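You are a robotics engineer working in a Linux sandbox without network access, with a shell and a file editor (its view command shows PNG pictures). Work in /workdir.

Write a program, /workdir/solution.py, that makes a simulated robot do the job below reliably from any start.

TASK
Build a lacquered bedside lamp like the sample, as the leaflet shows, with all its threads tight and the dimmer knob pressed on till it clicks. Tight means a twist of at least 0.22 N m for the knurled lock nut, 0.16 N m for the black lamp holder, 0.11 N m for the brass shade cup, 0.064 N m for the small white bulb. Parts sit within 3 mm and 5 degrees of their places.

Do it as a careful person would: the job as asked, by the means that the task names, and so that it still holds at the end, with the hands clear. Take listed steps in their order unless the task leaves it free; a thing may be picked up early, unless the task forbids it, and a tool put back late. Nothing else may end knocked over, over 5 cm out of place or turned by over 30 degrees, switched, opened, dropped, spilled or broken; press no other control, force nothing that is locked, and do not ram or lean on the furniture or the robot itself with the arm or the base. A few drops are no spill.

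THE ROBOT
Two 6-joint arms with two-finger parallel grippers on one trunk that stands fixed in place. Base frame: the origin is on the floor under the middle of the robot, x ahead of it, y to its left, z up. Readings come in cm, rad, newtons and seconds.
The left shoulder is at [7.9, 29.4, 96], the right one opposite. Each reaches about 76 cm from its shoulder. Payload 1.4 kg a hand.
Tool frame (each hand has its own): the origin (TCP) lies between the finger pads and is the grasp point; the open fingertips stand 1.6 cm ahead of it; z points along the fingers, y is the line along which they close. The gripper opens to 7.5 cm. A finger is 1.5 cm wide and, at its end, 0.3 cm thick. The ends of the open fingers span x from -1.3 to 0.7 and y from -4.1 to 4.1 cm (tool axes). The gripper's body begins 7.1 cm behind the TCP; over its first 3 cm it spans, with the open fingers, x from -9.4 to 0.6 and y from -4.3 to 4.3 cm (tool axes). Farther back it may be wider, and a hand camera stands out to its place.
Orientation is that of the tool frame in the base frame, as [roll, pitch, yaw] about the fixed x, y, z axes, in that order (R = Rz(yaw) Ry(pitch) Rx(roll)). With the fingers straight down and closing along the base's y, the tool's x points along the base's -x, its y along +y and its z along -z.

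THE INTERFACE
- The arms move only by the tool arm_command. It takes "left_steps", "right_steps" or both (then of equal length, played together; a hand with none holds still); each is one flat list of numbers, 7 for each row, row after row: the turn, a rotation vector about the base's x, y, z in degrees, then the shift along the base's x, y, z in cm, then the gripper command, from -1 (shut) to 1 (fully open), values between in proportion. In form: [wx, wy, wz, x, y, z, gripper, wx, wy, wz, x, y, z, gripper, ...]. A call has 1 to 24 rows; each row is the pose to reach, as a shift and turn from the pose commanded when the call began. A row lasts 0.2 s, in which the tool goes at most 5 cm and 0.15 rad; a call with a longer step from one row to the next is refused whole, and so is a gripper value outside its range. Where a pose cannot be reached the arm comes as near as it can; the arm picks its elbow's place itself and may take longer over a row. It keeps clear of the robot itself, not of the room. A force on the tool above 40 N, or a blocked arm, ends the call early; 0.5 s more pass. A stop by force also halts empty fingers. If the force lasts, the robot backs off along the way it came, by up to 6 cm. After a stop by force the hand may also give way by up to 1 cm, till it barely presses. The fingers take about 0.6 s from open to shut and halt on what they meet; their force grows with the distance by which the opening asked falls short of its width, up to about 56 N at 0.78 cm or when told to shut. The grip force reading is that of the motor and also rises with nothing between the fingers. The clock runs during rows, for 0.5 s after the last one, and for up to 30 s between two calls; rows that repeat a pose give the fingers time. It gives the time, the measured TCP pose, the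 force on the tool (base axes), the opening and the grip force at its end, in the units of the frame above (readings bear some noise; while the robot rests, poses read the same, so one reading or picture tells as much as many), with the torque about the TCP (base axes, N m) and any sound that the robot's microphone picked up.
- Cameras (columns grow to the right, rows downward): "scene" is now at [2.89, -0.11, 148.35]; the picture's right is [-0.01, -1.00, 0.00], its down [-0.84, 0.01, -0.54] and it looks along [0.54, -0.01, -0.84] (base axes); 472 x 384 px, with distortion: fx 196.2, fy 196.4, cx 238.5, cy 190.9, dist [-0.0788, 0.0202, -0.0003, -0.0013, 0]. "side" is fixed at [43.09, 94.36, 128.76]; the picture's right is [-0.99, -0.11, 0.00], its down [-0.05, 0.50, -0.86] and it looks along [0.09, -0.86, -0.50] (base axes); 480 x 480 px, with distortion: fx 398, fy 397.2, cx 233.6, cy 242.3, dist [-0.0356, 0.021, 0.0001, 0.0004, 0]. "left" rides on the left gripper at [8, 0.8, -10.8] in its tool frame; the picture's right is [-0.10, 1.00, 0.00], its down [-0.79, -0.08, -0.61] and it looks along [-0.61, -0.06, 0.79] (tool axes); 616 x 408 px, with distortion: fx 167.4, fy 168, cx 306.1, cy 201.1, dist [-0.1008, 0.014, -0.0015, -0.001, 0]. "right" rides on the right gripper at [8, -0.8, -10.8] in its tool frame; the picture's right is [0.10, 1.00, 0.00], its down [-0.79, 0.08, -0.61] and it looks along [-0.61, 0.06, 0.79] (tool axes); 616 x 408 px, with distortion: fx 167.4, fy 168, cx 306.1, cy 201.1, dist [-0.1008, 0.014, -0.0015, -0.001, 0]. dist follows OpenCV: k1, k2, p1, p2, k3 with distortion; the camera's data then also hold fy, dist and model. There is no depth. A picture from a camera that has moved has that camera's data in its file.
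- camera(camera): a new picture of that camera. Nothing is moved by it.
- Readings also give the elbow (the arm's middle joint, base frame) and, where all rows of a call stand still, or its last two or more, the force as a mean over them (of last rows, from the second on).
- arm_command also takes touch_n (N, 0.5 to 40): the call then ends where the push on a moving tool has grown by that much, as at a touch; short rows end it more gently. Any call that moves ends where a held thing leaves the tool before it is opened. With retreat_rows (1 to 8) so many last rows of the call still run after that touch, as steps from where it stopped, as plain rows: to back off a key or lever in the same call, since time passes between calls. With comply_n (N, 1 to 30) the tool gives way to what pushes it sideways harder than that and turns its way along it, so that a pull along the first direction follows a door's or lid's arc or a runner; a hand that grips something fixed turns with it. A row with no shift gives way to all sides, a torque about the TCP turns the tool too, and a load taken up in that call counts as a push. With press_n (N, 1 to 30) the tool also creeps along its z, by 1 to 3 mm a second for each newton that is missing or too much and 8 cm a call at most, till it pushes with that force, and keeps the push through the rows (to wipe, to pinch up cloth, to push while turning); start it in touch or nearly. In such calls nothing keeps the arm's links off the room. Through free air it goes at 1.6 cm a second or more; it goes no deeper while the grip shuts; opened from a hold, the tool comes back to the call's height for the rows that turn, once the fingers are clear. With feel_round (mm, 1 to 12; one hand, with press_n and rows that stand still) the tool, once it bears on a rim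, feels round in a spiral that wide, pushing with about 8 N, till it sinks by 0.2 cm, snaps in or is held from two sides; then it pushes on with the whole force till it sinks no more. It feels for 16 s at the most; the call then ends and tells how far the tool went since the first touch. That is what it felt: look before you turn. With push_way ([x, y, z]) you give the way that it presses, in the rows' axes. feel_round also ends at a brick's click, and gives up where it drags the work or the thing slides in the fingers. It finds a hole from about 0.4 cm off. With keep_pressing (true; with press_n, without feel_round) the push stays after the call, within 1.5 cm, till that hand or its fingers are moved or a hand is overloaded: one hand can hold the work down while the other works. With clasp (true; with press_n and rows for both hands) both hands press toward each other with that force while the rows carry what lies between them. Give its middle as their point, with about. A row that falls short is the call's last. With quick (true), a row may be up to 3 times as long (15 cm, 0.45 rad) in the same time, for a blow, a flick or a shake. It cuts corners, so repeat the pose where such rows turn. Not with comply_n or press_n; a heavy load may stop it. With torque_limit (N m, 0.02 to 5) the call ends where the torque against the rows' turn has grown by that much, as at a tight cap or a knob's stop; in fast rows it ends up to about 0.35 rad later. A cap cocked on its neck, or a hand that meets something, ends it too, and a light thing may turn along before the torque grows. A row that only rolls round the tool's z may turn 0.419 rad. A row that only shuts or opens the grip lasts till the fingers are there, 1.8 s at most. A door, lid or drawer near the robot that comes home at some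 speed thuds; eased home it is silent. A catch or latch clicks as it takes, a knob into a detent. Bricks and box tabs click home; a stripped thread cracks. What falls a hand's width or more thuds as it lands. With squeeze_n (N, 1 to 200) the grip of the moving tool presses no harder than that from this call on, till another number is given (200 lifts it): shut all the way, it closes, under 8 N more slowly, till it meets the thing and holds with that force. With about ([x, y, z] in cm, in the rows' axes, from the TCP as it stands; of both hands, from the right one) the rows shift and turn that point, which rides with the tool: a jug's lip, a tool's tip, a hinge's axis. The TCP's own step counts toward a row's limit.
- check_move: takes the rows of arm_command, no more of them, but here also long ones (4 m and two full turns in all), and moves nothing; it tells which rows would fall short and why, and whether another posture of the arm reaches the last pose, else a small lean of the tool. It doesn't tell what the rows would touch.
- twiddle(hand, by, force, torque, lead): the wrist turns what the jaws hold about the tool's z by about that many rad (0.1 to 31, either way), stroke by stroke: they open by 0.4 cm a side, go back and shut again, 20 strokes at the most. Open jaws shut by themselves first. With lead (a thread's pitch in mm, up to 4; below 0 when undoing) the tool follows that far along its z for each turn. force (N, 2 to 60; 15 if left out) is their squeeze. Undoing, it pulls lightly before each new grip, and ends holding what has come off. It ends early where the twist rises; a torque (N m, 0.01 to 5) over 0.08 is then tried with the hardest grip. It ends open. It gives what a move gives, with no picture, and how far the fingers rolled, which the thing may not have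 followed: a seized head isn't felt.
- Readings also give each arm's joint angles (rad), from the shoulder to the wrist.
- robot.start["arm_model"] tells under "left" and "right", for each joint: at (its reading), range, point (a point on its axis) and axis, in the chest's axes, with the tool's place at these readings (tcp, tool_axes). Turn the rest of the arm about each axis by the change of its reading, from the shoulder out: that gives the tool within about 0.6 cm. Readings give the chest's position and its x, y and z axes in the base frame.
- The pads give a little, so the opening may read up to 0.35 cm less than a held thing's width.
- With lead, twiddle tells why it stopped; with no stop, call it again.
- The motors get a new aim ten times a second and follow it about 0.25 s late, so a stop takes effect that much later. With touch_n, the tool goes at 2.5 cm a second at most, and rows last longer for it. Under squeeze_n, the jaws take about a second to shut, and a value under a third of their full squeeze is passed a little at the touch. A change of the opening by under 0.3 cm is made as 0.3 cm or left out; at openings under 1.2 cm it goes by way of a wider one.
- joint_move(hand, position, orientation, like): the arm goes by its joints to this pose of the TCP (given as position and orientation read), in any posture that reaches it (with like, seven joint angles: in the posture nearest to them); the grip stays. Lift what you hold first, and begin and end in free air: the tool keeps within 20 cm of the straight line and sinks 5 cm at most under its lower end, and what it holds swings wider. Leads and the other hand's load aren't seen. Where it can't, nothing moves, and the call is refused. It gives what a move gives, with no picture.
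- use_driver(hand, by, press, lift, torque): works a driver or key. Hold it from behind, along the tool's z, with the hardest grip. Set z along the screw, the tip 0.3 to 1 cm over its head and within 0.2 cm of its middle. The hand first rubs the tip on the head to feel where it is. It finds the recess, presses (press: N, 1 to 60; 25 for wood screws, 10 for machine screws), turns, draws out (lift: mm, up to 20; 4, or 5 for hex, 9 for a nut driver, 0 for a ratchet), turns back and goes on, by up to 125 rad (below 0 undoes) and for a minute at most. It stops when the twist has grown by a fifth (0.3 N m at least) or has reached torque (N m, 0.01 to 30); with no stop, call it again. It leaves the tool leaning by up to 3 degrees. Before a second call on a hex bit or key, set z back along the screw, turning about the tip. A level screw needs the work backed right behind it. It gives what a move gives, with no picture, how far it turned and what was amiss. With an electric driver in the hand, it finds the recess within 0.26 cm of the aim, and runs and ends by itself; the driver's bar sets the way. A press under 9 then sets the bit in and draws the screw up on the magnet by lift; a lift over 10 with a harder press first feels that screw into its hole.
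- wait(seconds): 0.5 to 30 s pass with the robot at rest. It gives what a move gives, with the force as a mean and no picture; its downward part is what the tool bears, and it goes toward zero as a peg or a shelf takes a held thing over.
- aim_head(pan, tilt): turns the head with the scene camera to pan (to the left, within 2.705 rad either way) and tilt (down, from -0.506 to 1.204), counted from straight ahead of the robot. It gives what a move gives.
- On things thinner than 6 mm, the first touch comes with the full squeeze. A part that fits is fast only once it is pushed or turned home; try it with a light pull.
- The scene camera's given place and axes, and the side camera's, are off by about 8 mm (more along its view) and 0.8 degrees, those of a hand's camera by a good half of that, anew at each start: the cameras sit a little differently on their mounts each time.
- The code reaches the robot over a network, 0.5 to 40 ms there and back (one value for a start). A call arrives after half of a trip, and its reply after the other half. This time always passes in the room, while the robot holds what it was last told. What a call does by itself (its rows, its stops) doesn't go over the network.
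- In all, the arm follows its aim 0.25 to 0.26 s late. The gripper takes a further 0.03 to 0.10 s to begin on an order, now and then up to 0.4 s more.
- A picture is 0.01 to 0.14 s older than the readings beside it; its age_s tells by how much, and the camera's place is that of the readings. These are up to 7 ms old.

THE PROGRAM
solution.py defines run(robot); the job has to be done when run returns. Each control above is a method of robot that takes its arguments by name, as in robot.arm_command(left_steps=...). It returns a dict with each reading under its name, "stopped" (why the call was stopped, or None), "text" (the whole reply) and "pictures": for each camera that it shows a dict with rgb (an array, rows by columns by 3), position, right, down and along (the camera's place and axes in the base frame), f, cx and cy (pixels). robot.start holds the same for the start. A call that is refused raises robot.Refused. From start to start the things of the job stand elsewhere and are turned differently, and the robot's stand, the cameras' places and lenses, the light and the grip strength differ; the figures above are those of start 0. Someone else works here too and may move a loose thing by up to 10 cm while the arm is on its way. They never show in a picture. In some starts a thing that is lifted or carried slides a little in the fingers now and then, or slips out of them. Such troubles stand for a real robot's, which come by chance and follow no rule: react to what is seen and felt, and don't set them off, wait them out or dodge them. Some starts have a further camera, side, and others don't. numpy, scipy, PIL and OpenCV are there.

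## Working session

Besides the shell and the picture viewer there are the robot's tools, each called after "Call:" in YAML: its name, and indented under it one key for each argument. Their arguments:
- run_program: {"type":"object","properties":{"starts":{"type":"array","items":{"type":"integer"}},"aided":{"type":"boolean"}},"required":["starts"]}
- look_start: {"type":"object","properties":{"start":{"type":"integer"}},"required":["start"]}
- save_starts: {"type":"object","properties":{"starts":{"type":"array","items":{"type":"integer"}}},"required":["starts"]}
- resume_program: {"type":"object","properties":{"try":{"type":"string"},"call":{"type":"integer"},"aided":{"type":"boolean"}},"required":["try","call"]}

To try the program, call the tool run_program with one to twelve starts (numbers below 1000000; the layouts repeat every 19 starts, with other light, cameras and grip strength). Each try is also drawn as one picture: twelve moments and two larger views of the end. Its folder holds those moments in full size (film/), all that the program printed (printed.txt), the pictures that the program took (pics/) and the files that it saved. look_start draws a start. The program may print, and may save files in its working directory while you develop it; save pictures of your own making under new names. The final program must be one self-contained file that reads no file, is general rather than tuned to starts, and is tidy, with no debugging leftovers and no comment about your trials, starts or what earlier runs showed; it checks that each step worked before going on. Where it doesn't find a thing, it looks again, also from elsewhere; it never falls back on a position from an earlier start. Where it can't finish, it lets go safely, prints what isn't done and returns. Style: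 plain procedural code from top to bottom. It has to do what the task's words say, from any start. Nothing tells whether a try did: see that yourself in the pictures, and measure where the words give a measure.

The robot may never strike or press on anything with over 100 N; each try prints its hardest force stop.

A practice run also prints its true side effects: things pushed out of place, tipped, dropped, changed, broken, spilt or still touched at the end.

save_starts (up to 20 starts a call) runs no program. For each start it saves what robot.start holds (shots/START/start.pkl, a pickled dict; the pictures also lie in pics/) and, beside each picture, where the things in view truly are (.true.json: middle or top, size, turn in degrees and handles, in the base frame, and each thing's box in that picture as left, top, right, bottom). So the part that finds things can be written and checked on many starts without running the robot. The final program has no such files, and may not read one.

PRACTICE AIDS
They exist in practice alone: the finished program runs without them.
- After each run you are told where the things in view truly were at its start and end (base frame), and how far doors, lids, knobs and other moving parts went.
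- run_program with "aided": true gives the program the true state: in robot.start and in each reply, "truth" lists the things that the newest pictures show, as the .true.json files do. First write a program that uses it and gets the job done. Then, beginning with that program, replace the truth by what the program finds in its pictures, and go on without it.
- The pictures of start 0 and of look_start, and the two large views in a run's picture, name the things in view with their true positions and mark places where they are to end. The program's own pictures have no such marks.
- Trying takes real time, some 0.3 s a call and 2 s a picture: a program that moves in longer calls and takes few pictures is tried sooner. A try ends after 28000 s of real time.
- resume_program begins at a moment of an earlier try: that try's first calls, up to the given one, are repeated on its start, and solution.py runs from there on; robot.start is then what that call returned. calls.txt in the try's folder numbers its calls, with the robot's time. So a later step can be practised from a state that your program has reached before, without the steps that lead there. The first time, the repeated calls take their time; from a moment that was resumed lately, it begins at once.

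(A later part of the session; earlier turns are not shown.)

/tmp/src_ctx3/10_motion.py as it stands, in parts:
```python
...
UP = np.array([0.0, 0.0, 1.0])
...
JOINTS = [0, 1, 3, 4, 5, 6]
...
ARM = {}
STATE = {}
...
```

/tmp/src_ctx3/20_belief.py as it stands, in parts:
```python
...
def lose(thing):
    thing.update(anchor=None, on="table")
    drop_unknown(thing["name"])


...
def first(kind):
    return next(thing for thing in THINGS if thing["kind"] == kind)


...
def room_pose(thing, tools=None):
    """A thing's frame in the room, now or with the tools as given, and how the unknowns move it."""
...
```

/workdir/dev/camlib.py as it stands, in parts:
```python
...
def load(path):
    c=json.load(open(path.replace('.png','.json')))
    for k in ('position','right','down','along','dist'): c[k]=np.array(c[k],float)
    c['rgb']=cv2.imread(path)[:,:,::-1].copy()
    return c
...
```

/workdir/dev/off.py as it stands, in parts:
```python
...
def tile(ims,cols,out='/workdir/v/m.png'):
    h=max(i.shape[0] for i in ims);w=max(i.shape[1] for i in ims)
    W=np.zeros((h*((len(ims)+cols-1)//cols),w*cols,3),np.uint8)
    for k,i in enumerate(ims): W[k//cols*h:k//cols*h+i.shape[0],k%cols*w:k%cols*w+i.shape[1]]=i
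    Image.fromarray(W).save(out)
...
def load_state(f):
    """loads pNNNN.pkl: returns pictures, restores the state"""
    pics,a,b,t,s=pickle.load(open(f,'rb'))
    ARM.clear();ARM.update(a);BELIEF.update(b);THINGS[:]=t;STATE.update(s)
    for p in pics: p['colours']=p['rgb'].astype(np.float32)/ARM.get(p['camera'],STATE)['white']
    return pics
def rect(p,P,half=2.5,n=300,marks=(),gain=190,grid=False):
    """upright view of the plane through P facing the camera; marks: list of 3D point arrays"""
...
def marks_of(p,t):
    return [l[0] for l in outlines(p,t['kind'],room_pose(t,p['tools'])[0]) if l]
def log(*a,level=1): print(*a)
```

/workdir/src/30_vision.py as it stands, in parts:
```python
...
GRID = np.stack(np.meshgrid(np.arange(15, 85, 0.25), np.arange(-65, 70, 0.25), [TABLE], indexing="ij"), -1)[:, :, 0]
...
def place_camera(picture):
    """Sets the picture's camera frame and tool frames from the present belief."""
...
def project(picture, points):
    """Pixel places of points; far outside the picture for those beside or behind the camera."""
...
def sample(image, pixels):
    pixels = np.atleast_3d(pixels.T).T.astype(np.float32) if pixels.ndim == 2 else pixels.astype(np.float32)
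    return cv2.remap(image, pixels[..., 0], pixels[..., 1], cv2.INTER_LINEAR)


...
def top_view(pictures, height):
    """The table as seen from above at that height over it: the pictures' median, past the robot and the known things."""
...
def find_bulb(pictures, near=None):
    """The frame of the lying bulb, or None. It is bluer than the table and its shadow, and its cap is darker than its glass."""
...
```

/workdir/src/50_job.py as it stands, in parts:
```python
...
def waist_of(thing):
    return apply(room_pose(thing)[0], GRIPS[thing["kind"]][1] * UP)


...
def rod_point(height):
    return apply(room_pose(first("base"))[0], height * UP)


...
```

View /workdir/runs/021_start0/film.png

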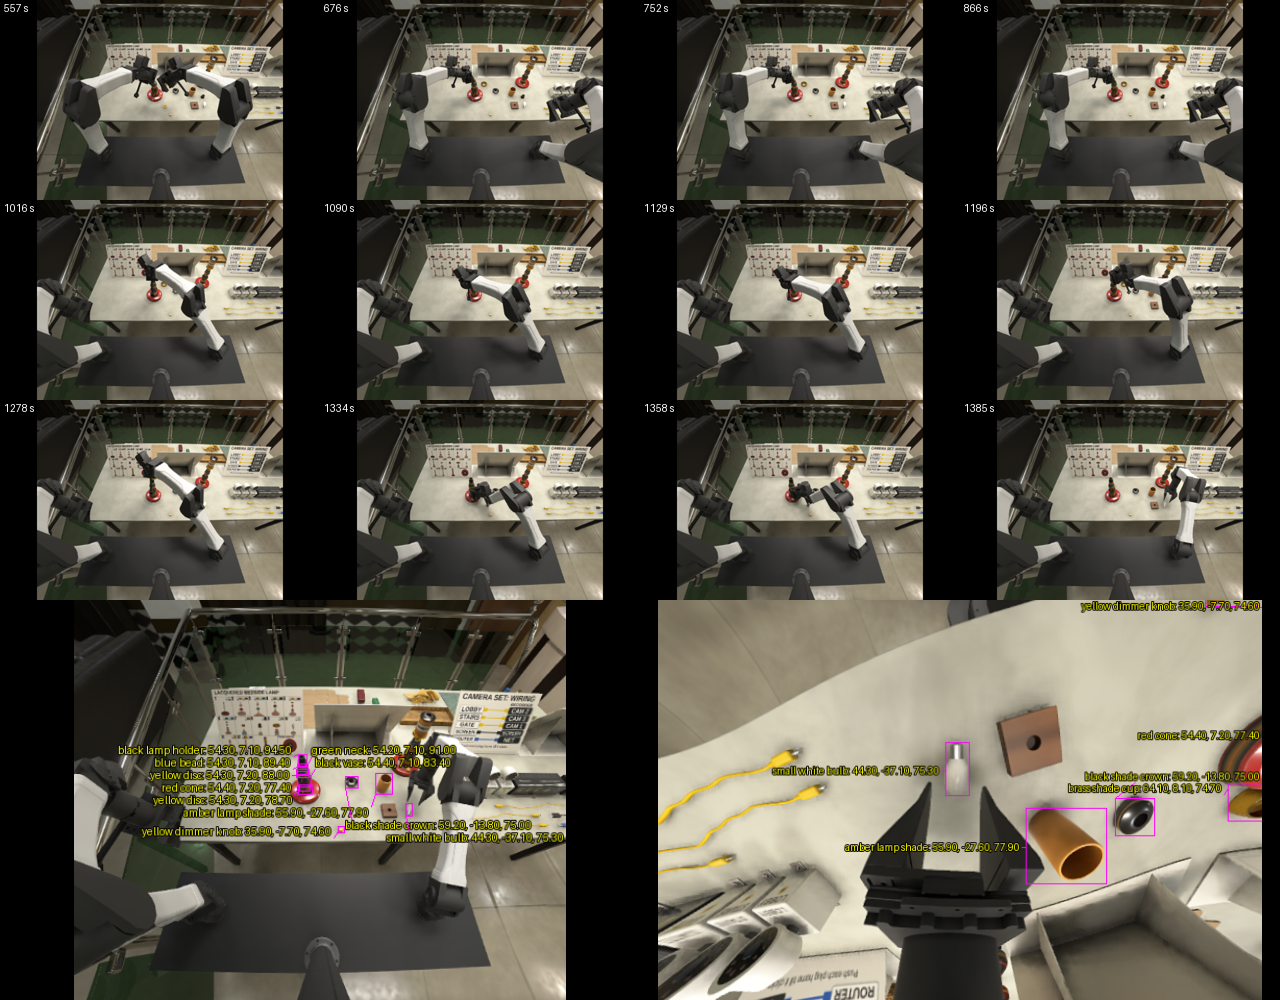

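```bash
cd /workdir
ls runs/021_start0/*.pkl | tail -8; cat > /tmp/a.py <<'E'
import sys; sys.path.insert(0,'dev')
from off import *
f=sorted(glob.glob('runs/021_start0/p*.pkl'))
p,=load_state(f[-1]); t=first('bulb'); P=waist_of(t)
ims=[rect(p,P,4.5,400,marks_of(p,t))]
c,v=top_view([p],1.3); i,j=((P[:2]-GRID[0,0,:2])/0.25).astype(int)
print(find_bulb([p],P),STATE['bulb score']); lose(t); print(find_bulb([p],P),STATE['bulb score'])
c,v=top_view([p],1.3)
ims.append(cv2.resize((c[i-20:i+20,j-20:j+20]*190).clip(0,255).astype(np.uint8),(400,400),interpolation=cv2.INTER_CUBIC))
for g in ('p0351','p0515'):
  for p in load_state(f'runs/021_start0/{g}.pkl'):
    ims.append(rect(p,rod_point(3),7.5,400))
tile(ims,3)
L=pickle.load(open('runs/021_start0/log.pkl','rb'))
for c,name,kw,r,cmd in L:
    if c in(650,652,653,531,533,534): h='right';print(c,name,np.array(r[h+'_joint angles'])[JOINTS],cmd[h],r[h+'_position'])
print(ARM['right']['friction'],ARM['left']['friction'])
E
python3 /tmp/a.py
```

```text
runs/021_start0/p0520.pkl
runs/021_start0/p0528.pkl
runs/021_start0/p0618.pkl
runs/021_start0/p0620.pkl
runs/021_start0/p0630.pkl
runs/021_start0/p0637.pkl
runs/021_start0/p0647.pkl
runs/021_start0/p0704.pkl
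None 0.6782591
[[ -0.     -0.276   0.961  40.939]
 [  0.     -0.961  -0.276 -36.511]
 [  1.      0.      0.     75.3  ]
 [  0.      0.      0.      1.   ]] 2.0165865Traceback (most recent call last):
  File "/tmp/a.py", line 16, in <module>
    if c in(650,652,653,531,533,534): h='right';print(c,name,np.array(r[h+'_joint angles'])[JOINTS],cmd[h],r[h+'_position'])
                                                                      ~^^^^^^^^^^^^^^^^^^^
KeyError: 'right_joint angles'
```

View /workdir/v/m.png

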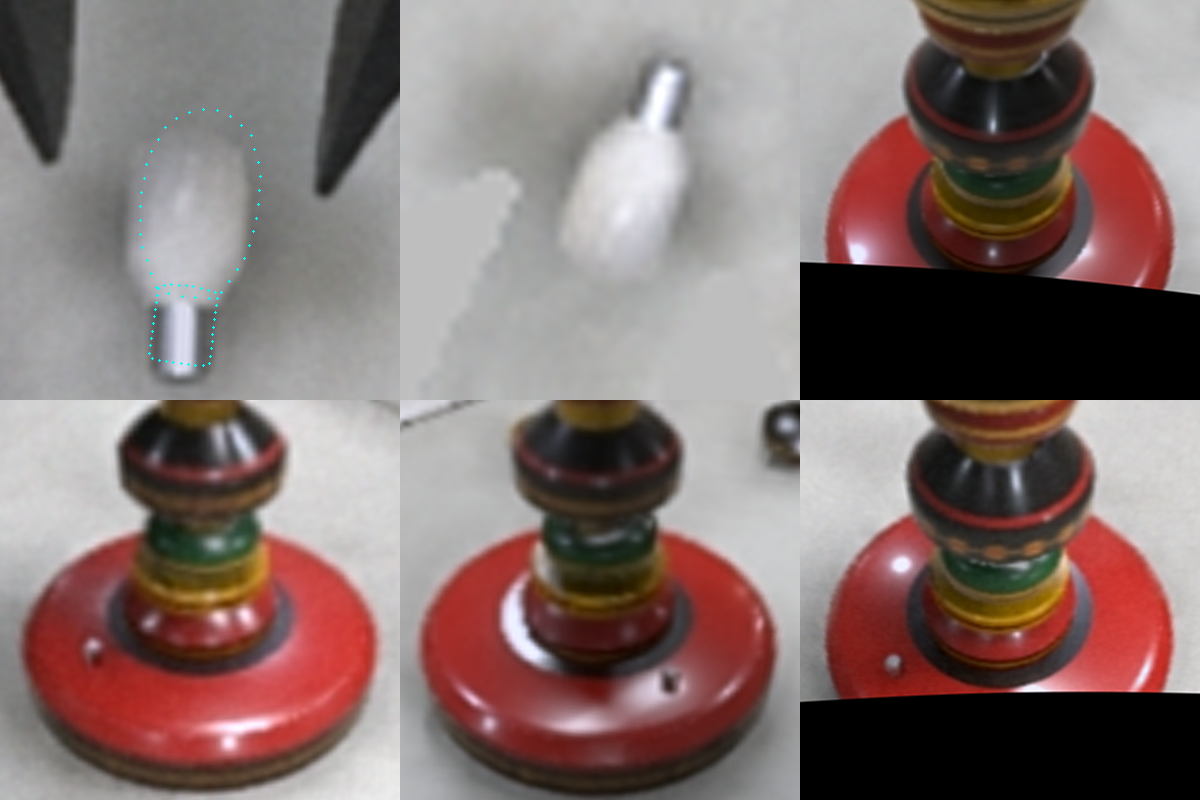

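```bash
cd /workdir && cat > /tmp/a.py <<'E'
import sys; sys.path.insert(0,'dev')
from off import *
ims=[]
for s in (0,2,3,5,6,7):
    pics=load_state(f'runs/017_start{s}/p0031.pkl')
    for p in pics: place_camera(p)
    c=rod_point(0); g=np.linspace(-7,7,281)
    G=np.stack([c[0]-g[:,None]+0*g,c[1]-g+0*g[:,None],np.full((281,281),76.8)],-1)
    L=[]
    for p in pics[1:]:
        d=p['pose'][:3,3]-c
        if np.linalg.norm(d)>42: continue
        px=project(p,G); v=sample(p['free'],px)>0
        L.append(np.where(v[...,None],sample(p['colours'],px),np.nan))
    m=np.nan_to_num(np.nanmedian(L,0)); ims.append((m*190).clip(0,255).astype(np.uint8)); print(s,len(L),c)
    S=first('sample'); cs=room_pose(S)[0][:3,3]
    if s==0:
        best=sorted(pics[1:],key=lambda p:np.linalg.norm(p['pose'][:3,3]-cs))
        ex=[rect(p,cs+3*UP,7,281) for p in best[:3]]
        k=room_pose(first('knob'))[0][:3,3]
        best=sorted(pics[1:],key=lambda p:np.linalg.norm(p['pose'][:3,3]-k))
        ex+=[rect(p,k+.5*UP,2,281) for p in best[:3]]
tile(ims+ex,6)
E
python3 /tmp/a.py 2>&1 | grep -v Warn
```

```text
0 3 [54.938  4.444 74.   ]
2 4 [50.07  -0.207 74.   ]
3 4 [48.963 -0.169 74.   ]
5 3 [53.201 -5.081 74.   ]
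6 5 [43.703  4.797 74.   ]
7 4 [48.983  4.653 74.   ]
```

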